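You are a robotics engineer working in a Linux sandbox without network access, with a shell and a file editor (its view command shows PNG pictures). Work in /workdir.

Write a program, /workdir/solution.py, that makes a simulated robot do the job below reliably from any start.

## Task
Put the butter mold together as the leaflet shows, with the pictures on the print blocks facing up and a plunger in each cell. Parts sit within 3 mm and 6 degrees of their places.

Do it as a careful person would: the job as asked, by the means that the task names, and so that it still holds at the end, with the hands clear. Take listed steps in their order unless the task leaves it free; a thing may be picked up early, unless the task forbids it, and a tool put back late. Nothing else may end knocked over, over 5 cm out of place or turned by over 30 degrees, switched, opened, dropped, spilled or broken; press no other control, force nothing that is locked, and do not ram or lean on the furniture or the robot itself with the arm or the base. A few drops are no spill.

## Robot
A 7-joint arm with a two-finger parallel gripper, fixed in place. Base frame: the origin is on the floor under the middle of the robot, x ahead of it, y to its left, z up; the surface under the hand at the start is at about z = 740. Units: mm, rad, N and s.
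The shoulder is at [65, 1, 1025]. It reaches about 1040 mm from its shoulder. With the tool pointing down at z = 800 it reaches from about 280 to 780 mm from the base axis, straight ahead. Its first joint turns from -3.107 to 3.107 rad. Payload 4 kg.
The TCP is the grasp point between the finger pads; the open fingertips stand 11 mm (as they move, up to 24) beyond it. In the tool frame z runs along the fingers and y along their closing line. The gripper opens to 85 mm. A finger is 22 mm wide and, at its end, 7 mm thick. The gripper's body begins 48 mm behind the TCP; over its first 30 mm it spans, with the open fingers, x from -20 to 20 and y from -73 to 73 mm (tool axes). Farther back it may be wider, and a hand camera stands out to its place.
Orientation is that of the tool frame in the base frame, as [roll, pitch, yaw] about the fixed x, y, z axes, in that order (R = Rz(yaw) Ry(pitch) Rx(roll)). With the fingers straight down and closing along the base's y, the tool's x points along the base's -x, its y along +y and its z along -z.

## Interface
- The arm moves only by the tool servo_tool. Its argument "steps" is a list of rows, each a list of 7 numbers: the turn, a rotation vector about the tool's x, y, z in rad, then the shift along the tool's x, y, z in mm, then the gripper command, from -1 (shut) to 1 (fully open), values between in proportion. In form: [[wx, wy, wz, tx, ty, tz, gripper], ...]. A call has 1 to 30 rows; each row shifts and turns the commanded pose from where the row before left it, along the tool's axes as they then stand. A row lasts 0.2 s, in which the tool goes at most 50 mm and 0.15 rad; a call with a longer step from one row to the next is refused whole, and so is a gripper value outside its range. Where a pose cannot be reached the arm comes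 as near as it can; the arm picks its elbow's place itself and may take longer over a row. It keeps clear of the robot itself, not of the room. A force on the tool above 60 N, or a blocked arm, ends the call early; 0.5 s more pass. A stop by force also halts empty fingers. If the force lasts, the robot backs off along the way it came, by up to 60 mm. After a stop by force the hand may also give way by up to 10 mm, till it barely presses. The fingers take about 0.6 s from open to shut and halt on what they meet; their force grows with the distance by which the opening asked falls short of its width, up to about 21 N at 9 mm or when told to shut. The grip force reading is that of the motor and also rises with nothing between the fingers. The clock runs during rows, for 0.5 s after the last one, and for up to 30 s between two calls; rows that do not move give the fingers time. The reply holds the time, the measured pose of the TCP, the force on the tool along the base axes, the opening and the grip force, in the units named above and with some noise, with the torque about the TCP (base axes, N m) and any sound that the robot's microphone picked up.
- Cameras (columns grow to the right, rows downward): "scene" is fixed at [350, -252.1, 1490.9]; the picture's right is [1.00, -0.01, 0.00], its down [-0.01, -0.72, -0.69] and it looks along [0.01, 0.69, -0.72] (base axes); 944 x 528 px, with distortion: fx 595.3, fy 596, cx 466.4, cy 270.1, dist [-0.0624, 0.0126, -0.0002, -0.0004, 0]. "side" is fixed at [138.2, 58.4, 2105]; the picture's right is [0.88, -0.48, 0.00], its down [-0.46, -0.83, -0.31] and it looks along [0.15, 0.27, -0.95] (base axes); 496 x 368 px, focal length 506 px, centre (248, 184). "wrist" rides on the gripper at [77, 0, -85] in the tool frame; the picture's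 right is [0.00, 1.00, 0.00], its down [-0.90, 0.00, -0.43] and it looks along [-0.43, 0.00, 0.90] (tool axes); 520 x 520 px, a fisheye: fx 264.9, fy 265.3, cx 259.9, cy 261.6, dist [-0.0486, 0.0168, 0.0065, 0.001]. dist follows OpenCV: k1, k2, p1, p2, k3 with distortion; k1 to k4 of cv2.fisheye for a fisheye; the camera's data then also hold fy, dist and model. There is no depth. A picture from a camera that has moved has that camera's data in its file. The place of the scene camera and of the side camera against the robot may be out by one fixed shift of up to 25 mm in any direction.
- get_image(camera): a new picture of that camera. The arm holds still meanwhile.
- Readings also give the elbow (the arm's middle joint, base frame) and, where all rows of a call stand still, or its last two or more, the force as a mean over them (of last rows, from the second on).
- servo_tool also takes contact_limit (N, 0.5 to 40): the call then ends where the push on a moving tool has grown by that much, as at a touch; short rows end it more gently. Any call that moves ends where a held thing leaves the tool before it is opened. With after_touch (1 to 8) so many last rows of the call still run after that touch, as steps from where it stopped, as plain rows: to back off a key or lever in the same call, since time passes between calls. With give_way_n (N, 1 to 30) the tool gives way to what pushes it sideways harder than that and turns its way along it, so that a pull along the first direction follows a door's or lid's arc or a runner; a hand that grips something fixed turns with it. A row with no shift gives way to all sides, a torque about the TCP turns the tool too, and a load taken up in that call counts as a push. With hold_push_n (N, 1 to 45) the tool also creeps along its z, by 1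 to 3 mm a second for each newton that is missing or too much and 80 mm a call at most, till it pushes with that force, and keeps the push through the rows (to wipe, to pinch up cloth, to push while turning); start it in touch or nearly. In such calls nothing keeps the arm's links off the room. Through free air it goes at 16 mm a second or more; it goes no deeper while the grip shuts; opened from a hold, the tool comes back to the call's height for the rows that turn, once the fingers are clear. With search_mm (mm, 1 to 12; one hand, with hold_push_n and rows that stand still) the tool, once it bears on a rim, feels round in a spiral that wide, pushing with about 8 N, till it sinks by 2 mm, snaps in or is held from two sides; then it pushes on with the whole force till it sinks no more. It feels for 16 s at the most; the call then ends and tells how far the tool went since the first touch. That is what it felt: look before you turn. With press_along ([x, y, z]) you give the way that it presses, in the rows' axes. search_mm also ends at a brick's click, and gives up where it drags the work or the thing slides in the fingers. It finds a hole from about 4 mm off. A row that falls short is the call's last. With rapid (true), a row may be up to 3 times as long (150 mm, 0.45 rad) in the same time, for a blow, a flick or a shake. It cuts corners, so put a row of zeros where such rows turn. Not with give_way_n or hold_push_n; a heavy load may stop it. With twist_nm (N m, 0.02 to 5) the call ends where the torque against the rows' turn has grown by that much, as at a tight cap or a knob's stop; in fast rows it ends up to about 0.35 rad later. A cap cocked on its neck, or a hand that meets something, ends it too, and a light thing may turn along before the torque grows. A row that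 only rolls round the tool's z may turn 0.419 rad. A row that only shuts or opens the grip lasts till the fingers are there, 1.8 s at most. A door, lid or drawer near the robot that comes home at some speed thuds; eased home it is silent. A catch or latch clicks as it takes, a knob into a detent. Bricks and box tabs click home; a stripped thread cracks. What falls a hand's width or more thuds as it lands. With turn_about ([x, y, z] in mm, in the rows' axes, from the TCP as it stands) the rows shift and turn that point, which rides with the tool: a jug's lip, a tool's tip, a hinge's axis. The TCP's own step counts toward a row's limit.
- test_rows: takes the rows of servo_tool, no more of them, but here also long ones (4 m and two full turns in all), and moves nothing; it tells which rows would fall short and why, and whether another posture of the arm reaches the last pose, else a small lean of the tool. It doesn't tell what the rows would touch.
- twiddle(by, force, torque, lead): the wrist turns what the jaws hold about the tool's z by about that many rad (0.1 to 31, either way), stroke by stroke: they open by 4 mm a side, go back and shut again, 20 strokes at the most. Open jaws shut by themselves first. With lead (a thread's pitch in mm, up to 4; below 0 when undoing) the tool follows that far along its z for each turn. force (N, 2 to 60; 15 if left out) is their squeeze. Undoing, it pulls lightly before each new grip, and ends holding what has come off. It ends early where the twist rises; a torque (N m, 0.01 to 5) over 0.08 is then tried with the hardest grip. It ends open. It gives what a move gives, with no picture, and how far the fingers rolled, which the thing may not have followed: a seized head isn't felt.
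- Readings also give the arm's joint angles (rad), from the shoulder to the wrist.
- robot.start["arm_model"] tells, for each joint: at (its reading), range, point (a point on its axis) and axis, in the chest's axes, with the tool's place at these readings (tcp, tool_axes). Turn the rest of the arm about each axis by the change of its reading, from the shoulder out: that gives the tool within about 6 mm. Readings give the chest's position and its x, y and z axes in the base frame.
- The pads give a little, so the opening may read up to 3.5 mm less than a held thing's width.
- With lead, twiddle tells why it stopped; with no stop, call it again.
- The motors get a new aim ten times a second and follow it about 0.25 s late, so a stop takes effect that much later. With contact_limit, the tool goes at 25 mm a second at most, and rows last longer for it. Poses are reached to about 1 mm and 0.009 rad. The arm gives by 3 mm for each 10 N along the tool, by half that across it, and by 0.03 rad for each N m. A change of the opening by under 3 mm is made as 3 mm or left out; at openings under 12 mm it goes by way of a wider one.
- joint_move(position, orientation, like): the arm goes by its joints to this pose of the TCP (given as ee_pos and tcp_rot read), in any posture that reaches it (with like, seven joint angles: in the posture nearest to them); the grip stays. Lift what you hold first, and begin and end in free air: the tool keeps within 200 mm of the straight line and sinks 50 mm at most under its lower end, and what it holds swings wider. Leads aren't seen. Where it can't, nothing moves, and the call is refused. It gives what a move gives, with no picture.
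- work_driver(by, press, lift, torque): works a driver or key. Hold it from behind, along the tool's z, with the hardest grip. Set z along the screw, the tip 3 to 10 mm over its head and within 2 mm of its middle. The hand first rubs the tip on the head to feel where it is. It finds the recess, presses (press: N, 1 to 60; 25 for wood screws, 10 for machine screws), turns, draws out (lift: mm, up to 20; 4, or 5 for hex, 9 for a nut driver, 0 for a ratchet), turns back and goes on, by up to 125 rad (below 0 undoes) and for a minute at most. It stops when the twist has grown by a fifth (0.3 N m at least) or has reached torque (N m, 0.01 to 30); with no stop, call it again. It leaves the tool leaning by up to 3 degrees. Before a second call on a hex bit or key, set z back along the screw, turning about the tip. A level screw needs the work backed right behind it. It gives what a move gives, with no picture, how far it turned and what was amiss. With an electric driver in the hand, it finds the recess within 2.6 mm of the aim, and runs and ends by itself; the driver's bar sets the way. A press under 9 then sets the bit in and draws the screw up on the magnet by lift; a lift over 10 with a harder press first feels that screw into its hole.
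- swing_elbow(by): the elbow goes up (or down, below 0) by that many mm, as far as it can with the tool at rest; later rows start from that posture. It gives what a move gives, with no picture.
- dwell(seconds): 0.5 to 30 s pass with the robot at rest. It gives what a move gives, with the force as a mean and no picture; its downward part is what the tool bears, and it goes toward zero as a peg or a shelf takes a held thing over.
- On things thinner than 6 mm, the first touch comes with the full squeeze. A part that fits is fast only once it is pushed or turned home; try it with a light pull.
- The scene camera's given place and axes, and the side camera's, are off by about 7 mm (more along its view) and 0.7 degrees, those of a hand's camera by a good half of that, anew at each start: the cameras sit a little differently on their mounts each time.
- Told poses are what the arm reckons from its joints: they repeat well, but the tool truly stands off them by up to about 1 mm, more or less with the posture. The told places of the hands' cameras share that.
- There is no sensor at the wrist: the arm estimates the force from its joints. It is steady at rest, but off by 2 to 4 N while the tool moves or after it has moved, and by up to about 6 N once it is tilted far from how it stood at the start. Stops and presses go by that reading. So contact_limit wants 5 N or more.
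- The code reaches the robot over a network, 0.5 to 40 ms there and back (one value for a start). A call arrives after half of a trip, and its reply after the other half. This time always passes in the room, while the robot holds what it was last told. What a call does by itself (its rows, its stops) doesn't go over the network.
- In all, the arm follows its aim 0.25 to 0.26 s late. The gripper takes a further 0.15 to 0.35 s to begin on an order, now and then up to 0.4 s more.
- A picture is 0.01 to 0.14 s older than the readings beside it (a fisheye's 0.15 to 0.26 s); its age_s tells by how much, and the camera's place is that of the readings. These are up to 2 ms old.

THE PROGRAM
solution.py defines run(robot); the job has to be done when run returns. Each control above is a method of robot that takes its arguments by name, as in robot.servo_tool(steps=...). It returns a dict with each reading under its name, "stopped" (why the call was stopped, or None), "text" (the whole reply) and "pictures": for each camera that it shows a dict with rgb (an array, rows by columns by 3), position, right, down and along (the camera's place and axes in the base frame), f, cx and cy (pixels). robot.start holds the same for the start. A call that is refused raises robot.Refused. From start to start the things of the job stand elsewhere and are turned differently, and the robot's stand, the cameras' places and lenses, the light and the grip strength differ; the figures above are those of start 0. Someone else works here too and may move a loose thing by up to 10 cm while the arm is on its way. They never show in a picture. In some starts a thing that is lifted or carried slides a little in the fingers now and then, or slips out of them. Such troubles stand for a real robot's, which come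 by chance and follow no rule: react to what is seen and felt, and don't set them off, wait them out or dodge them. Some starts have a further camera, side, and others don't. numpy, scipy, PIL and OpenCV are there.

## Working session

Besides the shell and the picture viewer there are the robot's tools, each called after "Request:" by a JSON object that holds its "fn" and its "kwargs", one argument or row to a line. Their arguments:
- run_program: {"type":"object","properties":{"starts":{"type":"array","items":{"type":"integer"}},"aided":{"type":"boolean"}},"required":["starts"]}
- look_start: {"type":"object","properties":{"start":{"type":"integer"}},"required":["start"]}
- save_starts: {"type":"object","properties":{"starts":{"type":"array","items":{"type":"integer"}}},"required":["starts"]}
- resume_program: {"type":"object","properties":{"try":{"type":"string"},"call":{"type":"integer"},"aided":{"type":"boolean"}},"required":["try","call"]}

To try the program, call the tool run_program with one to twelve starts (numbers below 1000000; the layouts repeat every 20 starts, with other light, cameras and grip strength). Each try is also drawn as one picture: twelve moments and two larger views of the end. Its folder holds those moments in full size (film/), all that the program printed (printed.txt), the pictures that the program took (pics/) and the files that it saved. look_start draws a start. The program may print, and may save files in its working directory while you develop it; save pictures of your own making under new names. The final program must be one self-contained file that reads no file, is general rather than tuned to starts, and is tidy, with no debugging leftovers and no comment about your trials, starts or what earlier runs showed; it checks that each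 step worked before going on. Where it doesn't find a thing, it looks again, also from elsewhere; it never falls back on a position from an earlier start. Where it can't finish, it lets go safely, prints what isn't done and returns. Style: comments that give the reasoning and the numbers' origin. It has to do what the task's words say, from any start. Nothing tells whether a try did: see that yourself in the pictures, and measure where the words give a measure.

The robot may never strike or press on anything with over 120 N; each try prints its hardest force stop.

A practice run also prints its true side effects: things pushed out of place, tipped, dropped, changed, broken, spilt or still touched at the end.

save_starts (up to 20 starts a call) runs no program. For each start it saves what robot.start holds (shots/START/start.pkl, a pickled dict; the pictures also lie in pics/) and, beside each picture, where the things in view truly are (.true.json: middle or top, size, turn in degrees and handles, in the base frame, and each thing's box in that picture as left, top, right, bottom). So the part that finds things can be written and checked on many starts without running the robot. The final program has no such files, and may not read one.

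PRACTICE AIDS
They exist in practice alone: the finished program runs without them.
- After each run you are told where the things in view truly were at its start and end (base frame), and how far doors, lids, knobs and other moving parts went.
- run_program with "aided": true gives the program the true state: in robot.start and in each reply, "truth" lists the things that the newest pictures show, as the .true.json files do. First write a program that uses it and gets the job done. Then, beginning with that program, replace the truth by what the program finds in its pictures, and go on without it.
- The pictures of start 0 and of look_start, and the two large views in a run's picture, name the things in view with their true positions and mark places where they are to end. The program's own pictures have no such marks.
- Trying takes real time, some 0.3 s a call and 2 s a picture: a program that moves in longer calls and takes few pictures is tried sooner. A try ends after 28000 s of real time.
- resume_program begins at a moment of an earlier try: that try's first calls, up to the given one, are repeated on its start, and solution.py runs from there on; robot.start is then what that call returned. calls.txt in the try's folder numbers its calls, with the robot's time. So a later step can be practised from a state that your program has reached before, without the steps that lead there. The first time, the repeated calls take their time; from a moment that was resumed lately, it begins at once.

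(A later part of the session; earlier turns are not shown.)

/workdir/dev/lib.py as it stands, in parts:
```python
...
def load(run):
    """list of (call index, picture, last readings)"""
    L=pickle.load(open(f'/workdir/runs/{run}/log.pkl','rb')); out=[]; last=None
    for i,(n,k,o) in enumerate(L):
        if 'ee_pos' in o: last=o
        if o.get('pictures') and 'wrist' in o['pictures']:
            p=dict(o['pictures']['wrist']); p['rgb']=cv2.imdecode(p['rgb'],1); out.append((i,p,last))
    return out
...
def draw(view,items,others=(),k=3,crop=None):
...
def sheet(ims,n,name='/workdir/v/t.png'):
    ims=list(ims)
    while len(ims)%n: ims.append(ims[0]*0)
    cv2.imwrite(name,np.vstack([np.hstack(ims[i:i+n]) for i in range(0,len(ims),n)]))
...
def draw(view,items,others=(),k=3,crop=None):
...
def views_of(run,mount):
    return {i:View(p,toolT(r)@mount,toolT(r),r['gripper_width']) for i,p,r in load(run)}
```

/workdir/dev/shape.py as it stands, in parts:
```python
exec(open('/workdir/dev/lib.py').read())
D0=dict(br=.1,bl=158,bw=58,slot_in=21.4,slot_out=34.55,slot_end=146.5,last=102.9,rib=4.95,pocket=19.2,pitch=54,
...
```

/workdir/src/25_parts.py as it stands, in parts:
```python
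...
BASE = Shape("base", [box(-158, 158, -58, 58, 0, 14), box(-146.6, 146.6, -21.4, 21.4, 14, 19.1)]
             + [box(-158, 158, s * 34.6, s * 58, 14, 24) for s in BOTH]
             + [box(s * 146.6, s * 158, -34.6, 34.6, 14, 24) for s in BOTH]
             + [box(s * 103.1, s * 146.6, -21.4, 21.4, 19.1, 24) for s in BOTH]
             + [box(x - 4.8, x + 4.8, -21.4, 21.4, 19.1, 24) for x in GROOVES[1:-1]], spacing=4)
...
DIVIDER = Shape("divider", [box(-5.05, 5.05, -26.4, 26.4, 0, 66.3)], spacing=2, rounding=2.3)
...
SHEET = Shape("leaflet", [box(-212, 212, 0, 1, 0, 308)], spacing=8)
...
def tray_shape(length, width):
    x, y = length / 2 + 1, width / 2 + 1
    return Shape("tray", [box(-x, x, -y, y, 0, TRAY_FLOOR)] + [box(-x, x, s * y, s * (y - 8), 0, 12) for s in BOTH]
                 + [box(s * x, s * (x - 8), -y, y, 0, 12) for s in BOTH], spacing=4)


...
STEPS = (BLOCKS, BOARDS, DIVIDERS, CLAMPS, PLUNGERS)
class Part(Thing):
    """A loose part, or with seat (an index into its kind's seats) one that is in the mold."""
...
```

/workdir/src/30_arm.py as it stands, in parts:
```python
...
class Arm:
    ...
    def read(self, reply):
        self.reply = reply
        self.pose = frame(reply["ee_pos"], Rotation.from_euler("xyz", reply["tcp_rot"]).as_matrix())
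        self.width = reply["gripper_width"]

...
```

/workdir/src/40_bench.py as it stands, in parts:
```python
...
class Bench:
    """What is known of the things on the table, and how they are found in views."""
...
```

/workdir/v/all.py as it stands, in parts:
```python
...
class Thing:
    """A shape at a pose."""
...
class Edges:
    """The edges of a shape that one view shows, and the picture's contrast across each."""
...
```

```bash
cd /workdir && cat src/50_plan.py src/60_job.py
```

```text
# ---------------------------------------------------------------- planning

def clearance(tool, opening, obstacles, load=None):
    """How near the hand, and the load (a thing posed in the tool's frame), come to the obstacles."""
    bodies = [Thing(hand_shape(int(round(opening))), tool)] + ([Thing(load.shape, tool @ load.T)] if load else [])
    return min(body.gap(obstacle) for body in bodies for obstacle in obstacles)


def strain(arm, tool):
    """How awkward the arm's posture is, or None where it can't take it."""
    if not arm.reaches(tool):
        return None
    q = arm.joints(tool)
    return max(0.7 - q[3], 0) + 2 * max(0.45 - q[5], 0) + max(abs(q[6]) - 2.4, 0) + max(abs(q[4]) - 0.8, 0)


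def approach_cost(arm, tool, rise, opening, obstacles):
    """The cost of coming straight down to this pose from rise above it, or None where that is not safe."""
    poses = [shifted(tool, h * UP) for h in np.linspace(0, rise, 4)]
    strains = [strain(arm, T) for T in (poses[0], shifted(poses[-1], 15 * UP))]
    if None in strains:
        return None
    room = 25.0
    for T in poses:
        room = min(room, clearance(T, opening, obstacles))
        if room < 1.2:
            return None
    return max(strains) + 0.15 * max(2.5 - room, 0)


def pick_rise(kind):
    """From this far above its hold the hand sees the part, with the fingertips well over it."""
    return kind.shape.height - kind.tips + 28


def plan_transfer(arm, bench, parts, goals):
    """The best (part, grip, goal) by which one of the parts can be taken to one of the goals, or None.

    A goal is (name, pose). The hand holds the part in the same way at both ends.
    """
    kind = parts[0].kind
    choices = []
    for grip in kind.grips:
        picks = [(part, part.T @ grip.tool) for part in parts]
        picks = [(part, T) for part, T in picks if arm.reaches(T)]
        puts = [(goal, goal[1] @ grip.tool) for goal in goals] if picks else []
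        puts = [(goal, T) for goal, T in puts if arm.reaches(T)]
        for (part, start), (goal, end) in itertools.product(picks, puts):
            cost = abs(grip.lean) + 0.2 * (grip.lean < 0) + 0.03 * abs(arm.wrist(end) - arm.wrist(start))
            choices.append((cost, part, grip, goal))
    pick_costs, put_costs, best, least = {}, {}, None, np.inf
    for cost, part, grip, goal in sorted(choices, key=lambda choice: choice[0]):
        if cost >= least:
            break
        if (part, grip) not in pick_costs:
            pick_costs[part, grip] = approach_cost(arm, part.T @ grip.tool, pick_rise(kind),
                                                   kind.width + PICK_ROOM, bench.obstacles(but=[part]))
        if pick_costs[part, grip] is None:
            continue
        if (id(goal), grip) not in put_costs:
            put_costs[id(goal), grip] = approach_cost(arm, goal[1] @ grip.tool, kind.entry + HOVER,
                                                      kind.width + RELEASE_ROOM, bench.obstacles(but=[part]))
        if put_costs[id(goal), grip] is None:
            continue
        cost += pick_costs[part, grip] + put_costs[id(goal), grip]
        if cost < least:
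            best, least = (part, grip, goal), cost
    return best


# The fingers open this much wider than the part to take it and to let it go.
PICK_ROOM, RELEASE_ROOM = 12, 7
# A part waits this far over its entry while the hand looks.
HOVER = 10


def plan_route(arm, start, goal, opening, obstacles, load=None):
    """Waypoints from start to goal, as low as is safe, or None.

    The hand rises, crosses and comes down. Where the leaflet or the reach is in the way of that,
    it first draws back towards the robot.
    """
    def drawn_back(T, by):
        bearing = arm.bearing(T[:3, 3])
        return shifted(T, -by * np.array([np.cos(bearing), np.sin(bearing), 0]))

    def safe(a, b, margin):
        poses = arm.path(a, b, speed=0.5)
        poses = poses[len(poses) // 2:] + poses[:len(poses) // 2]
        return (all(arm.reaches(T, easy=True) for T in poses)
                and all(clearance(T, opening, obstacles, load) >= margin for T in poses))

    rooms = [min(clearance(T, opening, obstacles, load) - 1, 9) for T in (start, goal)]
    if safe(start, goal, 15):
        return [goal]
    lowest = max(start[2, 3], goal[2, 3])
    tries = itertools.product((0, 15, 30, 50, 75, 110, 160, 230), *[(0, 50, 110, 190)] * 2)
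    checked = {}
    for lift, *backs in sorted(tries, key=lambda t: t[0] + 0.4 * (t[1] + t[2])):
        legs = []
        for end, (T, back) in enumerate(zip((start, goal), backs)):
            top = shifted(T, (lowest + lift - T[2, 3]) * UP)
            if (end, lift, back) not in checked:
                far = drawn_back(top, back)
                ways = [[top, far], [far]] if back else [[top]]
                ways = [way for way in ways if all(safe(a, b, rooms[end]) for a, b in zip([T] + way, way))]
                checked[end, lift, back] = ways[0] if ways else None
            legs.append(checked[end, lift, back])
        if legs[0] and legs[1] and safe(legs[0][-1], legs[1][-1], 9):
            return legs[0] + legs[1][::-1] + [goal]
    return None


# ---------------------------------------------------------------- the job

class Job:
    def __init__(self, robot):
        self.robot, self.arm = robot, Arm(robot)
        self.bench = Bench(TABLE_HEIGHT)
        self.mount = MOUNT
        # The part between the fingers, its grip, and its pose in the tool frame.
        self.held = self.grip = self.in_hand = None

    # ---- moving and looking

    def look(self):
        picture = self.robot.get_image(camera="wrist")["pictures"]["wrist"]
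        return View(picture, self.arm.pose @ self.mount, self.arm.pose, self.arm.width)

    def travel(self, goal):
        load = Thing(self.held.shape, self.in_hand) if self.held else None
        route = plan_route(self.arm, self.arm.aim, goal, self.arm.width, self.bench.obstacles(but=[self.held]), load)
        if route is None:
            raise Unfinished("there is no safe way for the hand")
        stop = self.arm.move(*route)
        if stop:
            print("   travel stop:", stop, self.arm.reply["joint angles"])  #DBG
        self.check_hold()
        return stop

    def check_hold(self):
        if self.held and (self.arm.width < self.held.kind.width - 4.5 or "left the tool" in (self.arm.reply["stopped"] or "")):
            raise Dropped()

    def look_at(self, target, height, swing=0.0, lean=0.0, back=0.0):
        """A view with the TCP this high over the table and back from the target, the camera turned by swing.

        The hand stays nearer to the robot, or higher, where reach or room ask for it.
        """
        bearing = self.arm.bearing(target)
        outward, heading = (np.array([np.cos(a), np.sin(a), 0]) for a in (bearing, bearing + swing))
        for higher, nearer in sorted(itertools.product(range(0, 200, 30), range(-200, 400, 15)),
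                                     key=lambda step: step[0] + abs(step[1])):
            p = np.r_[target[:2], self.bench.table + height + higher] - back * heading - nearer * outward
            T = hand_pose(p, self.arm.bearing(p) + swing, lean)
            if self.arm.reaches(T) and clearance(T, self.arm.width, self.bench.obstacles()) > 20:
                self.travel(T)
                return self.look()
        raise Unfinished("there is no place to look from")

    # ---- finding things

    def overview(self, bearing):
        """Three views from above the leaflet's top (270 mm), which together show a metre of the table."""
        views = []
        for b in bearing + np.array([0, -0.45, 0.45]):
            self.travel(self.high_pose(b))
            views.append(self.look())
        return views

    def high_pose(self, bearing):
        p = self.arm.shoulder + 430 * np.array([np.cos(bearing), np.sin(bearing), 0])
        return hand_pose((p[0], p[1], self.bench.table + 350), bearing, 0.35)

    def find_bench(self):
        """Finds base, leaflet and trays, and the wrist camera's true mount."""
        arm, bench = self.arm, self.bench
        # The scene camera is aimed at the work, so the search begins where its axis meets the table.
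        scene = self.robot.start["pictures"]["scene"]
        eye, along = np.array(scene["position"]), np.array(scene["along"])
        first = arm.bearing(eye + along * (bench.table - eye[2]) / along[2])
        arm.move(shifted(arm.pose, max(bench.table + 350 - arm.pose[2, 3], 0) * UP))
        arm.unfold(self.high_pose(first))
        for bearing in first + np.array([0, 0.3, -0.3, 0.7, -0.7]):
            views = self.overview(bearing)
            centre = arm.shoulder + 560 * np.array([np.cos(bearing), np.sin(bearing), 0])
            bench.learn_colour(views, centre)
            T = bench.spot_base(views, centre)
            if T is None:
                continue
            bench.base = Thing(BASE, T)
            if not bench.find_leaflet(views, T[:3, 3], arm.bearing(T[:3, 3])):
                continue
            # Turns and leans of the hand tell the mount's error apart from the base's place.
            close = [self.look_at(T[:3, 3], *pose) for pose in (
                (160, -2.6, 0, 40), (150, -1.3, -0.25, 80), (140, -1.3, 0.45, -20), (100, 0.4, 0, 20),
                (140, 1.3, 0.45, -20), (160, 2.6, 0, 40), (200, 0, 0, 40))]
            self.mount, bench.base.T = calibrate(BASE, T, views + close)
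            bench.table = bench.base.T[2, 3]
            print("base", bench.base.T[:3, 3], np.degrees(yaw_of(bench.base.T)), "mount", self.mount[:3, 3] - MOUNT[:3, 3], np.array([agreement(BASE, bench.base.T, [view], ()) for view in close]))  #DBG
            if (min(agreement(BASE, bench.base.T, [view], ()) for view in close) > 0.7
                    and bench.find_leaflet(views + close[-1:], T[:3, 3], arm.bearing(T[:3, 3]))
                    and bench.find_trays(views, T[:3, 3])):
                return
        raise Unfinished("the base, the leaflet or a tray was not found")

    def survey(self, centre, half=330):
        """Looks round a place from four sides and takes in the missing parts there."""
        views = [self.look_at(centre, *pose) for pose in (
            (220, 0, 0.25, 60), (210, 1.4), (210, 0, 0, 90), (210, -1.4))]
        self.bench.find_parts(views, centre, half)

    def find_all_parts(self):
        for tray in self.bench.trays:
            self.survey(tray.T[:3, 3])
        print("missing", [self.bench.missing(kind) for kind in STEPS])  #DBG

    # ---- taking

    def refit(self, part, views):
        """Measures a standing part anew. Returns whether it is still about where it was."""
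        others = self.bench.screens(but=[part])
        T = snap(part.shape, part.T, views, others, level_ranges(part.shape, 4))
        T, agreed = fit(part.shape, T, views, others, (3, 3, 0.15, 0.002, 0.002, 0.05))
        print("   refit", parts_of(inverse(part.T) @ T) * MR, round(agreed, 2))  #DBG
        if agreed > 0.55:
            part.T = T
        return agreed > 0.55

    def take(self, part, grip):
        arm, kind = self.arm, part.kind
        rise = pick_rise(kind)
        arm.set_opening(kind.width + PICK_ROOM)
        self.travel(shifted(part.T @ grip.tool, rise * UP))
        above = self.look()
        if not self.refit(part, [above]):
            return False
        hold = part.T @ grip.tool
        arm.move(shifted(hold, (rise - 20) * UP))
        if arm.press(hold, 8) or not self.refit(part, [above, self.look()]):
            arm.move(shifted(arm.aim, rise * UP))
            return False
        if np.linalg.norm((part.T @ grip.tool - arm.pose)[:3, 3]) > 1:
            arm.move(part.T @ grip.tool)
        arm.set_opening(0)
        # The pads square the part up across the closing line; along it, it stays as it stood.
        offset = parts_of(inverse(arm.pose @ inverse(grip.tool) @ grip.pads) @ part.T @ grip.pads)
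        print("   offset", offset * MR)  #DBG
        offset *= (1, 0, 1, 0, 1, bool(kind.shape.peg))
        print("   width", arm.width, arm.reply["grip_force"], arm.reply["force"])  #DBG
        if not kind.width - 4.5 < arm.width < kind.width + 2:
            arm.set_opening(kind.width + PICK_ROOM)
            arm.move(shifted(arm.aim, rise * UP))
            return False
        self.held, self.grip = part, grip
        self.in_hand = stepped(inverse(grip.tool) @ grip.pads, offset) @ inverse(grip.pads)
        arm.move(shifted(arm.aim, 20 * UP), speed=0.4)
        self.check_hold()
        return True

    # ---- putting in

    def measure_in_hand(self, view, knocked):
        """Measures how the part sits between the pads. It can slide along them, but not across.

        One picture tells a slide along the sight line poorly, so the part is taken to sit as
        before unless a slide, or a slide and a swivel, explains clearly more of its edges.
        """
        part, pads = self.held, self.grip.pads
        before = view.tool @ self.in_hand
        others, spin = self.bench.screens(but=[part]), 0.02 if part.shape.peg else 0.004
        lower = shifted(before, -4 * UP)
        guesses = [(0, before, (0.3, 0.3, 0.1, 0.004, 0.002, spin)),
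                   (3, snap(part.shape, lower, [view], others, (0, 0, 9, 0, 0, 0), pads), (0.3, 0.3, 2, 0.004, 0.002, spin)),
                   (3 if knocked else 7, snap(part.shape, lower, [view], others, (3, 0, 9, 0, 0.08, 0), pads),
                    (1.5, 0.3, 2.5, 0.004, 0.03, spin))]
        fits = []
        for penalty, T, doubt in guesses:
            T, agreed = fit(part.shape, T, [view], others, doubt, pivot=pads)
            hits, total = support(part.shape, T, [view], others)
            fits.append((2 * hits - total - 2 * penalty, T, agreed))
            print("      guess", parts_of(inverse(before @ pads) @ T @ pads) * MR, hits, total)  #DBG
        _, T, agreed = max(fits, key=lambda f: f[0])
        print("   in hand", parts_of(inverse(before @ pads) @ T @ pads) * MR, round(agreed, 2), "width", self.arm.width)  #DBG
        self.in_hand = inverse(view.tool) @ T
        return agreed > 0.5

    def check_base(self, view):
        bench = self.bench
        others = bench.screens(but=[bench.base, self.held])
        if self.held:
            others.append(Thing(self.held.shape, view.tool @ self.in_hand))
        T, agreed = fit(BASE, bench.base.T, [view], others, (1, 1, 0.01, 1e-4, 1e-4, 0.005))
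        print("   base", parts_of(inverse(bench.base.T) @ T) * MR, round(agreed, 2))  #DBG
        return agreed > 0.5

    def insert(self, index, symmetry):
        arm, bench, part = self.arm, self.bench, self.held
        kind = part.kind
        seat = bench.seat_pose(kind, index) @ symmetry
        for attempt, nudge in enumerate([(0, 0), (0, 0), (1, 0), (-1, 0), (0, 0), (0, 1), (0, -1), (2, 0), (-2, 0)]):
            if nudge == (0, 0):
                hover = shifted(seat @ inverse(self.in_hand), (kind.entry + HOVER) * UP)
                higher = shifted(hover, 22 * UP)
                self.travel(higher) if attempt == 0 else arm.move(higher)
                first = self.look()
                arm.move(hover)
                self.check_hold()
                view = self.look()
                self.measure_in_hand(view.shared_with(first), attempt > 0)
                if attempt == 0 and EXPERIMENT: EXPERIMENT(self, seat, index)  #DBG
                self.check_base(view)
            goal = shifted(seat @ inverse(self.in_hand), (seat @ self.grip.pads)[:3, :2] @ nudge)
            if kind is BOARDS:
                # A board passes the blocks, which may stand out a little, 2 mm further out.
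                outward = -2 * seat[:3, 1]
                arm.move(shifted(goal, outward + (kind.entry + 3) * UP))
                arm.press(shifted(goal, outward + 14 * UP), 8)
                arm.move(shifted(goal, 13 * UP))
            else:
                arm.move(shifted(goal, (kind.entry + 3) * UP))
            self.check_hold()
            print("   before", parts_of(inverse(seat) @ arm.pose @ self.in_hand) * MR)  #DBG
            stop = arm.press(shifted(goal, -3 * UP), 8)
            miss = parts_of(inverse(seat) @ arm.pose @ self.in_hand)
            print("   after ", miss * MR, (stop or "")[:40], np.array(arm.reply["force"]))  #DBG
            if miss[2] > 2:
                along, across = seat[:3, :3].T[:2] if kind is BOARDS else bench.base.T[:3, :3].T[:2]
                arm.rub_in([size * (np.cos(a) * along + np.sin(a) * across)
                            for size in (0.8, 1.4) for a in np.arange(0, 6.28, np.pi / 4)], 8)
                miss = parts_of(inverse(seat) @ arm.pose @ self.in_hand)
                print("   rubbed", miss * MR, (arm.reply["stopped"] or "")[:60], np.array(arm.reply["force"]))  #DBG
            if miss[2] < 2:
                break
        else:
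            raise Unfinished("a %s does not go in" % kind.name)
        part.T, part.seat = seat, index
        arm.set_opening(kind.width + RELEASE_ROOM)
        self.held = None
        arm.move(shifted(arm.aim, (kind.shape.height - kind.tips + 35) * UP), speed=0.5)
        view = self.look()
        T, agreed = fit(part.shape, part.T, [view], bench.screens(but=[part]), (2, 2, 0.2, 0.002, 0.002, 0.03))
        print("   placed", parts_of(inverse(bench.base.T @ kind.seats[index] @ symmetry) @ T) * MR, round(agreed, 2))  #DBG
        part.T = T

    def do_step(self, kind):
        bench = self.bench
        for _ in range(len(kind.seats) + 4):
            free = [i for i in range(len(kind.seats)) if i not in bench.seated(kind)]
            if not free or not bench.loose(kind):
                return
            turns = [flat(0, 0, 0, yaw) for yaw in np.arange(0, 6.28, kind.period)]
            goals = [((i, R), bench.seat_pose(kind, i) @ R) for i in free for R in turns]
            plan = plan_transfer(self.arm, bench, bench.loose(kind), goals)
            if plan is None:
                print("EVENT no hold", kind.name)
                return
            part, grip, (name, _) = plan
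            print(kind.name, "to", name[0], "lean", grip.lean, "heading", round(grip.heading, 2), "t", self.arm.reply["time"], "call", len(REC.log))  #DBG
            try:
                if self.take(part, grip):
                    self.insert(*name)
                else:
                    print("EVENT not taken", kind.name, part.T[:3, 3], "call", len(REC.log))
                    bench.parts.remove(part)
                    self.arm.move(shifted(self.arm.aim, 60 * UP))
                    self.survey(part.T[:3, 3], 200)
                    print("EVENT missing", bench.missing(kind))
            except Dropped:
                where = (self.arm.pose @ self.in_hand)[:3, 3]
                print("EVENT drop", kind.name, "at", where, "from", part.T[:3, 3], "call", len(REC.log))
                self.held = None
                bench.parts.remove(part)
                self.arm.move(shifted(self.arm.aim, 40 * UP))
                self.arm.set_opening(85)
                self.survey(where, 250)
                for pose in ((150, 2.6, 0, 60), (150, -2.6, 0, 60)):
                    self.look_at(where, *pose)
                print("EVENT missing", bench.missing(kind))


class Dropped(Exception):
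    """The part has left the fingers."""


TABLE_HEIGHT = 740.0
EXPERIMENT = None  #DBG
MR = np.array([1, 1, 1, 1000, 1000, 1000])  #DBG


def run(robot):
    job = Job(robot)
    try:
        job.find_bench()
        job.find_all_parts()
        for kind in STEPS:
            job.do_step(kind)
    except Unfinished as reason:
        print("Not done:", reason)
```

```bash
cd /workdir && cat dev/lib.py dev/replay.py dev/footer.py dev/brief.py dev/ed.py dev/build.sh; ls runs v | head -100
```

```text
import glob,pickle,sys,os
_src=''.join(open(f).read() for f in sorted(glob.glob('/workdir/src/*.py')))
exec(compile(_src,'/workdir/v/all.py','exec'))
open('/workdir/v/all.py','w').write(_src)
np.set_printoptions(precision=2,suppress=True,linewidth=200)
def load(run):
    """list of (call index, picture, last readings)"""
    L=pickle.load(open(f'/workdir/runs/{run}/log.pkl','rb')); out=[]; last=None
    for i,(n,k,o) in enumerate(L):
        if 'ee_pos' in o: last=o
        if o.get('pictures') and 'wrist' in o['pictures']:
            p=dict(o['pictures']['wrist']); p['rgb']=cv2.imdecode(p['rgb'],1); out.append((i,p,last))
    return out
def toolT(r): return frame(r['ee_pos'],Rotation.from_euler('xyz',r['tcp_rot']).as_matrix())
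def camT(p):
    U,_,V=np.linalg.svd(np.array([p['right'],p['down'],p['along']],float).T); return frame(p['position'],U@V)
import json
def truth(s):
    T={}
    for f in glob.glob(f'/workdir/shots/{s%20}/pics/*.true.json'):
        for t in json.load(open(f))['things']: T[(t['name'],tuple(t['centre']))]=t
    return [(t['name'].split()[-1],flat(t['centre'][0],t['centre'][1],t['foot_top_z'][0],np.radians(t['yaw']))) for t in T.values()]
def draw(view,items,others=(),k=3,crop=None):
    im=cv2.resize(view.rgb[:,:,::-1],None,fx=k,fy=k,interpolation=cv2.INTER_CUBIC); P=[]
    for i,(sh,T) in enumerate(items):
        e=Edges(sh,T,view,list(others)+[x for j,x in enumerate(items) if j!=i],3)
        for p,c in zip(e.pixels,e.crowded):
            cv2.circle(im,tuple(np.rint(((p+.5)*k-.5)*16).astype(int)),16,(255,255,0) if c else (255,0,255),-1,cv2.LINE_AA,4); P.append(p)
    if crop and P:
        c=(np.min(P,0)+np.max(P,0))/2*k; im=cv2.getRectSubPix(im,(crop,crop),tuple(np.rint(c)))
    return im
def sheet(ims,n,name='/workdir/v/t.png'):
    ims=list(ims)
    while len(ims)%n: ims.append(ims[0]*0)
    cv2.imwrite(name,np.vstack([np.hstack(ims[i:i+n]) for i in range(0,len(ims),n)]))
S={s.name:s for s in (BASE,BOARD,DIVIDER,BLOCK,CLAMP,PLUNGER)}
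def survey(s):
    return [os.path.basename(d) for d in glob.glob(f'/workdir/runs/00[67]_start{s}')][0]
def calibrated(s):
    T,mount,tab,L=pickle.load(open(f'/workdir/v/cal{s%2}.pkl','rb'))[s]
    return [View(p,toolT(r)@mount,toolT(r),r['gripper_width']) for i,p,r in load(survey(s))],T,tab,L
def bench_of(s):
    d=pickle.load(open(f'/workdir/v/bench{s%2}.pkl','rb'))[s]; K={k.name:k for k in STEPS}
    b=Bench(d['table']); b.base=Thing(BASE,d['base']); b.leaflet=Thing(SHEET,d['leaflet'])
    b.trays=[Thing(tray_shape(*z),T) for T,z in d['trays']]; b.parts=[Part(K[n],T) for n,T in d['parts']]
    return b
class FakeRobot:
    def __init__(s,k): s.start=pickle.load(open(f'/workdir/shots/{k}/start.pkl','rb'))
def draw(view,items,others=(),k=3,crop=None):
    im=cv2.resize(view.rgb[:,:,::-1],None,fx=k,fy=k,interpolation=cv2.INTER_CUBIC); P=[]
    for i,(sh,T) in enumerate(items):
        e=Edges(sh,T,view,list(others)+[Thing(*x) for j,x in enumerate(items) if j!=i],3)
        for p,c in zip(e.pixels,e.crowded):
            cv2.circle(im,tuple(np.rint(((p+.5)*k-.5)*16).astype(int)),16,(255,255,0) if c else (255,0,255),-1,cv2.LINE_AA,4); P.append(p)
    if crop and P:
        c=(np.min(P,0)+np.max(P,0))/2*k; im=cv2.getRectSubPix(im,(crop,crop),tuple(np.rint(c)))
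    return im
def views_of(run,mount):
    return {i:View(p,toolT(r)@mount,toolT(r),r['gripper_width']) for i,p,r in load(run)}
"""Replays a run's log through the run's own solution.py and keeps the inputs of chosen Job methods."""
import sys,pickle,copy,io,contextlib,cv2,numpy as np
run=sys.argv[1]; d=f'/workdir/runs/{run}'
L=pickle.load(open(d+'/log.pkl','rb'))
def unpack(o):
    o=dict(o)
    if o.get('pictures'): o['pictures']={c:{**p,'rgb':cv2.imdecode(p['rgb'],1)} for c,p in o['pictures'].items()}
    return o
class End(Exception): pass
class R:
    Refused=type('Refused',(Exception,),{})
    def __init__(s): s.start=unpack(L[0][2]); s.log=[0]
    def __getattr__(s,n):
        def f(**k):
            i=len(s.log)
            if i>=len(L) or L[i][0]!=n: raise End(i)
            s.log.append(0); return unpack(L[i][2])
        return f
G={}; exec(open(d+'/solution.py').read(),G); r=R(); G['REC']=r; cases=[]
def state(job):
    b=job.bench
    return dict(call=len(r.log)-1,mount=job.mount,table=b.table,colour=b.colour,base=b.base.T.copy(),leaflet=b.leaflet.T,trays=[(t.T,2*t.shape.half-2) for t in b.trays],
      parts=[(p.kind.name,p.T.copy(),p.seat) for p in b.parts],held=b.parts.index(job.held) if job.held else None,
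      grip=job.grip and (job.grip.tool,job.grip.pads),in_hand=job.in_hand)
def hook(name):
    f=getattr(G['Job'],name)
    def g(job,*a,**k):
        c=state(job); c['name']=name; c['part']=job.bench.parts.index(a[0]) if a and isinstance(a[0],G['Part']) else None
        c['where']=a[0] if a and isinstance(a[0],np.ndarray) else None
        cases.append(c); o=f(job,*a,**k); c['after']=state(job); return o
    setattr(G['Job'],name,g)
for n in ('measure_in_hand','refit','survey','insert'): hook(n)
try:
    with contextlib.redirect_stdout(io.StringIO()): G['_run'](r)
except End as e: print('diverged',e,len(L))
pickle.dump(cases,open(f'/workdir/v/cases_{run}.pkl','wb'))


# ======== development only: record every call
import pickle as _pk, time as _tm, traceback as _tb
_run = run
class _Rec:
    def __init__(s, r): s._r = r; s.start = r.start; s.Refused = r.Refused; s.log = [("start", {}, s._pack(r.start))]
    def _pack(s, o):
        o = dict(o)
        if o.get("pictures"):
            o["pictures"] = {c: {**p, "rgb": cv2.imencode(".png", p["rgb"])[1]} for c, p in o["pictures"].items()}
        return o
    def __getattr__(s, n):
        f = getattr(s._r, n)
        def g(**k):
            o = f(**k); s.log.append((n, k, s._pack(o))); return o
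        return g
REC = None
def run(robot):
    global REC
    REC = _Rec(robot); t = _tm.time(); c = _tm.process_time()
    np.set_printoptions(precision=1, suppress=True, linewidth=200)
    import contextlib
    try:
        with open("dbg.txt", "w") as f, contextlib.redirect_stdout(f): _run(REC)
    finally:
        print("".join(open("dbg.txt").readlines()[-2:]))
        _pk.dump(REC.log, open("log.pkl", "wb"))
        open("time.txt", "w").write("%.0f s real, %.0f s cpu\n" % (_tm.time() - t, _tm.process_time() - c))
import sys,glob,re
# one line per part: slides, attempts, events
for d in sorted(glob.glob(f'/workdir/runs/{sys.argv[1]}*')):
    print('==',d.split('/')[-1],open(d+'/time.txt').read().strip()); cur=None; out=[]
    for l in open(d+'/dbg.txt'):
        m=re.match(r'(\w+) to (\d).*lean (\S+).*call (\d+)',l)
        if m: out.append(f'{m[1][:3]}{m[2]}@{m[4]}'+(f'L{m[3]}' if m[3]!='0' else '')); continue
        v=[float(x) for x in re.findall(r'-?\d+\.\d*',l)]
        if not out: continue
        if 'in hand' in l and (abs(v[2])>1.5 or abs(v[4])>15 or abs(v[0])>1): out[-1]+=f' slid({v[0]},{v[2]},{v[4]:.0f})'
        if l.startswith('   after') and v[2]>2: out[-1]+=f' stop{v[2]:.0f}'
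        if 'rubbed' in l: out[-1]+=f'>{v[2]:.0f}'
        if 'placed' in l and (v[-1]<0.6 or max(abs(v[0]),abs(v[1]))>1.6): out[-1]+=f' placed({v[0]},{v[1]},{v[-1]})'
        if l.startswith(('EVENT','Not')) or 'travel stop' in l: out[-1]+=' ['+re.sub(' +',' ',l.strip())[:90]+']'
    print(' | '.join(out))
def sub(f,a,b,n=1):
    s=open(f).read(); assert s.count(a)>=1,(f,a); assert n==0 or s.count(a)==1,('many',f,a); open(f,'w').write(s.replace(a,b))
def between(f,a,b,new):
    s=open(f).read(); i=s.index(a); j=s.index(b,i+1) if b else len(s); open(f,'w').write(s[:i]+new+s[j:])
#!/bin/sh
cd /workdir && cat src/*.py dev/footer.py > solution.py && python3 -m py_compile solution.py
runs:
002_start0
003_start0
004_start0
005_start0
005_start12
005_start5
006_start1
006_start10
006_start11
006_start2
006_start3
006_start4
006_start6
006_start7
006_start8
006_start9
007_start0
007_start12
007_start13
007_start14
007_start15
007_start16
007_start17
007_start18
007_start19
007_start5
008_start4
009_start0
009_start1
009_start2
009_start3
010_start2
011_start0
011_start1
011_start10
011_start3
011_start4
011_start6
011_start8
011_start9

v:
a.py
all.py
bench0.pkl
bench1.pkl
cal.pkl
cal0.pkl
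cal1.pkl
cases_011_start0.pkl
cases_011_start1.pkl
cases_011_start10.pkl
cases_011_start3.pkl
cases_011_start4.pkl
cases_011_start6.pkl
cases_011_start8.pkl
cases_011_start9.pkl
e0.png
e1.png
e2.png
e3.png
l0.png
l10.png
l15.png
l5.png
leaf0.png
m008.pkl
o0
o1
sc0.png
sc1.png
sc2.png
sc3.png
sc4.png
t.png
t2.png
```

```bash
cd /workdir && for r in 011_start0 011_start4 011_start6; do d=$(ls -d runs/${r}* | head -1); echo "== $d"; ls $d; grep -n -A22 -E "^(clamp|divider) to" $d/dbg.txt | tail -150 | cut -c1-170 | tail -70; done
```

```text
== runs/011_start0
calls.txt
dbg.txt
film
film.png
log.pkl
pics
printed.txt
solution.py
time.txt
81:divider to 4 lean 0 heading 1.57 t 268.0 call 149
82-   refit [ 0.2 -0.2 -0.   0.1 -0.1  4.8] 0.85
83-   refit [ 0.1 -0.  -0.   0.2  0.  -0.1] 0.84
84-   offset [-0.1  0.5  0.3 -1.7  1.7  0.6]
85-   width 10.1 20.1 [1.1, 1.2, 2.2]
86-      guess [-0.  -0.2  0.  -0.9 -0.1 -0.9] 56 92
87-      guess [ 0.  -0.2 -0.  -0.9 -0.1 -0.9] 57 92
88-      guess [ 0.7 -0.2  0.8 -0.7 -8.  -0.7] 66 91
89-   in hand [ 0.7 -0.2  0.8 -0.7 -8.  -0.7] 0.73 width 10.1
90-   base [ 0.1 -0.1 -0.  -0.  -0.   0.1] 0.82
91-   before [ 0.6  0.2 55.5 -4.7 -0.3 -3.4]
92-   after  [ 0.7 -0.1  0.7 -0.7 -0.1 -3.4]  [-0.5 -0.9  6.6]
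93-   placed [ 0.6 -0.4  0.   0.   0.  -8.2] 0.89
94:divider to 3 lean 0 heading 1.57 t 295.0 call 166
95-   refit [ 0.6 -0.4 -0.   0.1 -0.1  4.4] 0.89
96-   refit [-0.  -0.  -0.   0.2 -0.2  0.5] 0.84
97-   offset [ 0.3  0.8 -0.8 -3.9 -3.3 -0.9]
98-   width 10.1 21.0 [0.9, 0.8, 1.8]
99-      guess [ 0.1 -0.2 -0.  -0.5  0.1 -0.8] 51 91
100-      guess [ 0.  -0.2 -0.3 -0.4  0.  -0.8] 52 91
101-      guess [  3.4  -0.1   3.7  -0.3 -37.1  -0.4] 73 93
102-   in hand [  3.4  -0.1   3.7  -0.3 -37.1  -0.4] 0.78 width 10.1
103-   base [ 0.2 -0.1  0.  -0.  -0.  -0.1] 0.85
104-   before [ 0.1 -0.5 56.  -1.6  0.1 -2.2]
105-   after  [ 0.3  0.8 53.8 -1.6  0.1 -2.2] stopped in row 4: the force on the tool  [-0.8  1.  -0.8]
106-   rubbed [ 0.4  1.3 51.4 -1.6 -3.9 -1. ]  [-0.8  2.3  7.7]
107-      guess [-0.  -0.   0.   0.7  0.  -0.1] 59 93
108-      guess [ 0.   0.  -9.3  0.4  0.  -0. ] 55 86
109-      guess [-0.8 -0.1 -1.  -0.3 85.6 -0.4] 66 92
110-   in hand [-0.8 -0.1 -1.  -0.3 85.6 -0.4] 0.72 width 10.1
111-   base [0.1 0.  0.  0.  0.  0.3] 0.72
112-   before [ 0.4 -0.2 57.9  0.8 -1.2 -1.6]
113-   after  [ 1.   5.6 46.9  8.8 -8.2  1. ] stopped in row 8: the force on the tool  [0.6 1.2 0.8]
114-   rubbed [ 0.8  7.5 40.5 11.8 -9.2  1. ]  [-0.2  4.6  7.4]
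115-   before [ 0.3  6.2 53.6  8.8 -5.2  1.2]
116-   after  [ 0.8  6.4 41.1 10.8 -6.2  1.1] stopped in row 7: the force on the tool  [0.6 1.7 0.8]
== runs/011_start4
calls.txt
dbg.txt
film
film.png
log.pkl
pics
printed.txt
solution.py
time.txt
120:divider to 3 lean 0 heading 1.57 t 363.7 call 201
121-   refit [-0.5  0.  -0.   0.1  0.   2.3] 0.82
122-   refit [ 0.  -0.1 -0.   0.   0.1  0.6] 0.83
123-   offset [ 0.8  0.4  0.1  3.7 -5.1 -1.4]
124-   width 9.9 22.7 [1.5, -0.3, -0.3]
125-      guess [-0.  -0.1  0.  -0.4 -0.1 -0.3] 81 92
126-      guess [ 0.  -0.1  0.3 -0.5 -0.1 -0.2] 82 92
127-      guess [  1.5  -0.1   1.8   0.1 -24.   -0.4] 72 94
128-   in hand [-0.  -0.1  0.  -0.4 -0.1 -0.3] 0.88 width 9.9
129-   base [ 0.5  0.3  0.  -0.  -0.  -0. ] 0.84
130-   before [ 0.7  0.7 54.9  3.2 -2.  -0.5]
131-   after  [ 0.6  0.6  0.2  2.2 -2.  -0.5]  [-0.2  0.7  5.3]
132-   placed [ 0.5  0.5  0.  -0.   0.  -7.7] 0.67
133:divider to 4 lean 0 heading 1.57 t 392.5 call 218
134-   refit [-0.5 -0.6 -0.   0.1  0.  -8.7] 0.96
135-   refit [ 0.  -0.1 -0.  -0.   0.1  0.7] 0.85
136-   offset [0.4 0.  0.  0.7 2.  0.8]
137-   width 9.9 22.7 [1.0, 1.5, -0.4]
138-      guess [-0.  -0.2  0.  -1.  -0.1 -0.8] 63 92
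139-      guess [-0.  -0.2 -0.5 -1.1 -0.  -0.8] 64 92
140-      guess [ 1.5 -0.1  0.7 -0.7 -1.5 -0.5] 79 94
141-   in hand [ 1.5 -0.1  0.7 -0.7 -1.5 -0.5] 0.84 width 9.9
142-   base [ 0.5  0.1  0.  -0.   0.   0.2] 0.96
143-   before [ 0.6 -0.  54.9  3.5 -0.1  1.2]
144-   after  [ 0.4  0.1  0.6  3.5 -0.1  1.2] stopped in row 21: the force on the tool [ 0.6  0.  -0.3]
145-   placed [  0.9   0.2   0.   -0.    0.  -11.9] 0.73
146:clamp to 0 lean 0 heading 0.0 t 421.2 call 235
147-   refit [-0.4  0.   0.  -0.  -0.2  1.5] 0.85
148-   refit [ 0.2  0.   0.  -0.1 -0.2 -1.7] 0.84
149-   offset [-0.   0.7  0.4  3.5  3.6 -0.3]
150-   width 13.9 22.8 [0.9, 1.3, -0.7]
151-      guess [ 0.1 -0.1  0.  -0.7 -0.2  0. ] 124 169
152-      guess [ 0.2 -0.1  0.2 -0.5 -0.3  0.4] 124 169
153-      guess [ 0.5 -0.   0.5 -0.3 -0.   0.9] 131 169
154-   in hand [ 0.1 -0.1  0.  -0.7 -0.2  0. ] 0.73 width 13.9
155-   base [-0.1 -0.2 -0.  -0.  -0.  -0.9] 1.0
156-   before [-0.5  0.2 30.8 -2.3 -1.6 -2.3]
157-   after  [ 0.3  0.   6.1 -2.3 -1.6 -2.3] stopped in row 12: the force on the tool [ 0.6  0.  -0.7]
158-   rubbed [ 0.  -0.6  5.6 -4.3 -1.6 -2.3]  [ 0.2 -0.2  7.3]
159-      guess [ 0.1  0.1 -0.   0.4 -0.1  3.1] 67 169
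160-      guess [ 0.1  0.1 -0.1  0.6 -0.1  4. ] 69 169
161-      guess [ -0.1   0.    0.9  -0.2 -77.    1.2] 144 169
162-   in hand [ -0.1   0.    0.9  -0.2 -77.    1.2] 0.85 width 13.9
163-   base [-0.1 -0.1 -0.   0.  -0.  -0.4] 1.0
164-   before [-0.  -0.2 31.3 -2.5 -1.6  6.1]
165-   after  [-0.4 -0.7  0.8 -2.5  1.4  6.1]  [-0.6  0.5  5.7]
166-   placed [-1.1 -0.6  0.  -0.  -0.1 -4.1] 0.97
167:clamp to 1 lean 0.15 heading 3.14 t 458.5 call 259
168-   refit [-0.4  0.1 -0.   0.1 -0.1 -8.7] 0.66
169-   refit [-0.   0.1 -0.   0.1 -0.   0.6] 0.62
170-   offset [-0.1 -0.9 -0.   0.8 -0.7  0.7]
171-   width 13.9 23.0 [0.4, 1.0, 0.9]
172-      guess [ 0.1 -0.2 -0.  -1.6 -0.1 -2.9] 113 159
173-      guess [-0.1 -0.2 -1.4 -1.5  0.2  0.3] 125 165
174-      guess [-0.2 -0.2 -1.6 -1.5  8.2 -3.8] 122 164
175-   in hand [-0.1 -0.2 -1.4 -1.5  0.2  0.3] 0.76 width 13.9
176-   base [-0.   0.1 -0.   0.   0.   1.4] 0.99
177-   before [-0.3  0.4 31.7 -0.1  0.4  2.8]
178-   after  [-1.2  0.1  5.8  2.1  0.4  2.4] stopped in row 12: the force on the tool [ 0.8  0.9 -0.2]
179-   rubbed [ 1.7 -0.8  3.7 -4.  -1.6  5.4]  [-0.9  2.2  7.6]
180-      guess [-0.1  0.   0.   0.5  0.  13.8] 46 166
181-      guess [ 0.1 -0.   1.7 -0.  -0.  -1.3] 49 154
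182-      guess [  2.4   0.    4.1   0.3 -87.8  -1.6] 88 174
183-   in hand [  2.4   0.    4.1   0.3 -87.8  -1.6] 0.51 width 13.9
184-   base [-0.   0.  -0.   0.   0.   0.1] 0.99
185-   before [-0.4 -0.4 31.1 -4.4  3.3  3.4]
186-   after  [-0.8 -0.   4.  -4.4  3.3  3.4] stopped in row 13: the force on the tool [-0.6 -0.4  1. ]
187-   rubbed [-0.8 -1.1  3.7 -4.4  3.3  3.4]  [-2.  -1.6  7.9]
188-   before [-1.5  0.2 29.9 -4.4  3.3  3.4]
189-   after  [-1.4 -0.5  3.8 -4.4  3.3  3.4] stopped in row 12: the force on the tool [-0.2 -0.1  1. ]
== runs/011_start6
calls.txt
dbg.txt
film
film.png
log.pkl
pics
printed.txt
solution.py
time.txt
101-      guess [-0.  -0.   0.  -0.1 -0.   0. ] 56 90
102-      guess [ 0.  -0.   0.3 -0.1 -0.   0.1] 57 90
103-      guess [-0.3 -0.1  0.  -0.1 -4.1 -0.1] 53 90
104-   in hand [-0.  -0.   0.  -0.1 -0.   0. ] 0.62 width 10.0
105-   base [-0.   0.   0.   0.   0.  -0.2] 1.0
106-   before [-0.4 -0.2 55.1  0.1  3.5 -5.8]
107-   after  [-0.3 -0.4 -0.3  0.1  5.5 -5.8]  [0.3 1.7 5.1]
108-   placed [-0.1  0.2 -0.   0.1 -0.  -4.9] 0.95
109:divider to 2 lean 0 heading 1.57 t 330.8 call 188
110-   refit [-0.4 -0.8  0.   0.1  0.1 11.5] 0.84
111-   refit [ 0.2 -0.1  0.   0.  -0.1  1.4] 0.76
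112-   offset [-0.5 -0.  -0.4  0.4 -2.1  1.5]
113-   width 10.0 44.3 [-1.8, -1.1, 0.5]
114-      guess [ 0.2  0.1 -0.   0.6 -0.2  0.5] 68 88
115-      guess [ 0.1  0.1 -0.4  0.6 -0.1  0.6] 69 88
116-      guess [0.5 0.1 0.1 0.6 0.8 0.4] 69 90
117-   in hand [ 0.2  0.1 -0.   0.6 -0.2  0.5] 0.77 width 10.0
118-   base [-0.1 -0.2  0.   0.   0.  -0.3] 0.72
119-   before [-0.2 -0.  55.1 -1.7  2.2 -0.4]
120-   after  [-0.4 -0.7 -0.1 -1.7  2.2 -0.4] stopped in row 21: the force on the tool [-0.2  1.   0.2]
121-   placed [  0.4  -0.    0.    0.    0.  -11.2] 0.9
122:divider to 1 lean 0 heading 1.57 t 354.7 call 205
123-   refit [ 0.3 -0.5  0.   0.1  0.   4.1] 0.85
124-   refit [-0.1  0.3 -0.   0.1  0.1 -3.2] 0.79
125-   offset [ 1.   0.1 -0.3 -1.5 -0.2 -3.7]
126-   width 10.0 43.6 [0.0, 2.1, -0.7]
127-      guess [ 0.   0.  -0.   0.9 -0.   0.1] 66 90
128-      guess [ 0.  -0.  -0.1  0.9 -0.   0.2] 65 90
129-      guess [ 0.7  0.   0.8  0.8 -3.3  0.2] 69 90
130-   in hand [ 0.   0.  -0.   0.9 -0.   0.1] 0.73 width 10.0
131-   base [ 0.3 -0.3  0.   0.  -0.   0.6] 0.8
132-   before [-0.4 -0.6 55.5 -1.8  5.5 -1.7]
133-   after  [-0.  -0.7  0.2 -1.8  5.5 -1.7]  [-1.2 -0.1  7.3]
134-   placed [ 0.4 -0.1 -0.   0.1  0.  -3.6] 0.89
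135:divider to 0 lean 0 heading 4.71 t 379.8 call 223
136-   refit [ 0.4 -0.1 -0.   0.  -0.  -0.1] 0.74
137-   refit [0.1 0.3 0.  0.1 0.1 1.9] 0.76
138-   offset [-0.4  0.2 -0.   2.5 -1.9  0.7]
139-   width 10.0 43.9 [-0.6, 1.2, -0.4]
140-      guess [ 0.  -0.  -0.   0.1  0.1 -0. ] 74 88
141-      guess [0.  0.  0.5 0.2 0.  0. ] 73 88
142-      guess [-0.2 -0.  -0.1 -0.  10.6 -0. ] 70 88
143-   in hand [ 0.  -0.  -0.   0.1  0.1 -0. ] 0.84 width 10.0
144-   base [ 0.1  0.3  0.  -0.  -0.   0.1] 1.0
145-   before [-0.3  0.1 55.   0.2 -1.7 -0.3]
146-   after  [ 0.4 -0.4 -0.   0.2 -1.7 -0.3] stopped in row 21: the force on the tool [-0.7  3.7  0.6]
147-   placed [ 0.3 -0.   0.   0.1  0.  -5.3] 0.6
148:clamp to 1 lean 0.45 heading 0.0 t 409.8 call 241
149-   refit [-0.1 -0.   0.  -0.  -0.1  8. ] 0.7
150-   refit [-0.1  0.   0.  -0.  -0.1 -3.4] 0.79
151-   offset [-0.8  0.  -0.6 -0.6 -0.2 -2.6]
152-   width 14.0 43.6 [-0.7, 0.7, 1.3]
153-      guess [-0.   0.   0.   0.1  0.  -3.4] 21 70
154-      guess [-0.  -0.   0.4 -0.2  0.  -4.5] 24 70
155-      guess [-2.   0.   0.1  0.2 28.  -3.8] 23 49
156-   in hand [-2.   0.   0.1  0.2 28.  -3.8] 0.47 width 13.6
157-   base [ 0.2 -0.2 -0.   0.   0.   0.3] 0.97
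158-   before [ 0.5 -0.1 31.6  1.7 -2.2 -4.7]
159-   after  [ 0.4 -0.   6.1  3.5 -2.2 -4.7] stopped in row 12: the force on the tool [0.1 1.9 1.4]
160-   rubbed [ 1.  -1.   5.6  3.5 -5.2  0.3]  [-0.4  0.4  8.3]
161-      guess [ 0.   0.   0.   0.2 -0.   0.6] 20 49
162-      guess [-0.   0.1  0.6  0.3  0.  -3.9] 23 51
163-      guess [ -1.3   0.1   0.3   0.8 -20.1 -11.8] 49 92
164-   in hand [ -1.3   0.1   0.3   0.8 -20.1 -11.8] 0.53 width 13.6
165-   base [ 0.   0.2 -0.  -0.   0.   0.3] 0.97
166-   before [ 0.7 -0.7 30.3 -4.1 -3.4 -1.7]
167-   after  [ 0.7 -0.4  6.7 -5.  -3.4 -2.1] stopped in row 12: the force on the tool [-1.1  2.   0.2]
168-   rubbed [ 2.9 -0.4  6.6 -4.1 -6.4 -1.7]  [-0.8  1.   7.3]
169-   before [ 1.8  0.1 27.7 -0.6  0.7 -1.9]
170-   after  [ 1.6 -0.3  6.7 -0.6  0.7 -1.9] stopped in row 11: the force on the tool [0.6 0.4 0.7]
```

```bash
cd /workdir && export OMP_NUM_THREADS=1 OPENBLAS_NUM_THREADS=1 && cat >> dev/lib.py <<'EOF'
KINDS={k.name:k for k in STEPS}
def cases_of(run): return pickle.load(open(f'/workdir/v/cases_{run}.pkl','rb'))
def bench_from(c):
    b=Bench(c['table']); b.colour=c['colour']; b.base=Thing(BASE,c['base']); b.leaflet=Thing(SHEET,c['leaflet'])
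    b.trays=[Thing(tray_shape(*z),T) for T,z in c['trays']]
    for n,T,seat in c['parts']:
        p=Part(KINDS[n],T); p.seat=seat; b.parts.append(p)
    return b
RUNS011=['011_start%d'%s for s in (0,1,3,4,6,8,9,10)]
MR=np.array([1,1,1,1000,1000,1000])
EOF
cat > v/a.py <<'EOF'
exec(open('/workdir/dev/lib.py').read())
run='011_start0'; C=cases_of(run); V=views_of(run,C[-1]['mount']); idx=sorted(V)
ims=[]
for c in C:
    if c['name']=='measure_in_hand' and c['parts'][c['held']][0]=='divider':
        i=c['call']; j=idx[idx.index(i)-1]
        print(i,j)
        v=V[i]
        if len(ims)<6:
            ims.append(draw(v,[(DIVIDER,v.tool@c['in_hand'])],k=3,crop=600))
            e=Edges(DIVIDER,v.tool@c['in_hand'],v,[],3); cc=(e.pixels.min(0)+e.pixels.max(0))/2*3
            ims.append(cv2.getRectSubPix(cv2.resize(v.rgb[:,:,::-1],None,fx=3,fy=3,interpolation=cv2.INTER_CUBIC),(600,600),tuple(np.rint(cc))))
sheet(ims[:6:2]+ims[1:6:2],3)
EOF
python3 v/a.py
```

```text
160 158
178 176
185 183
198 196
```

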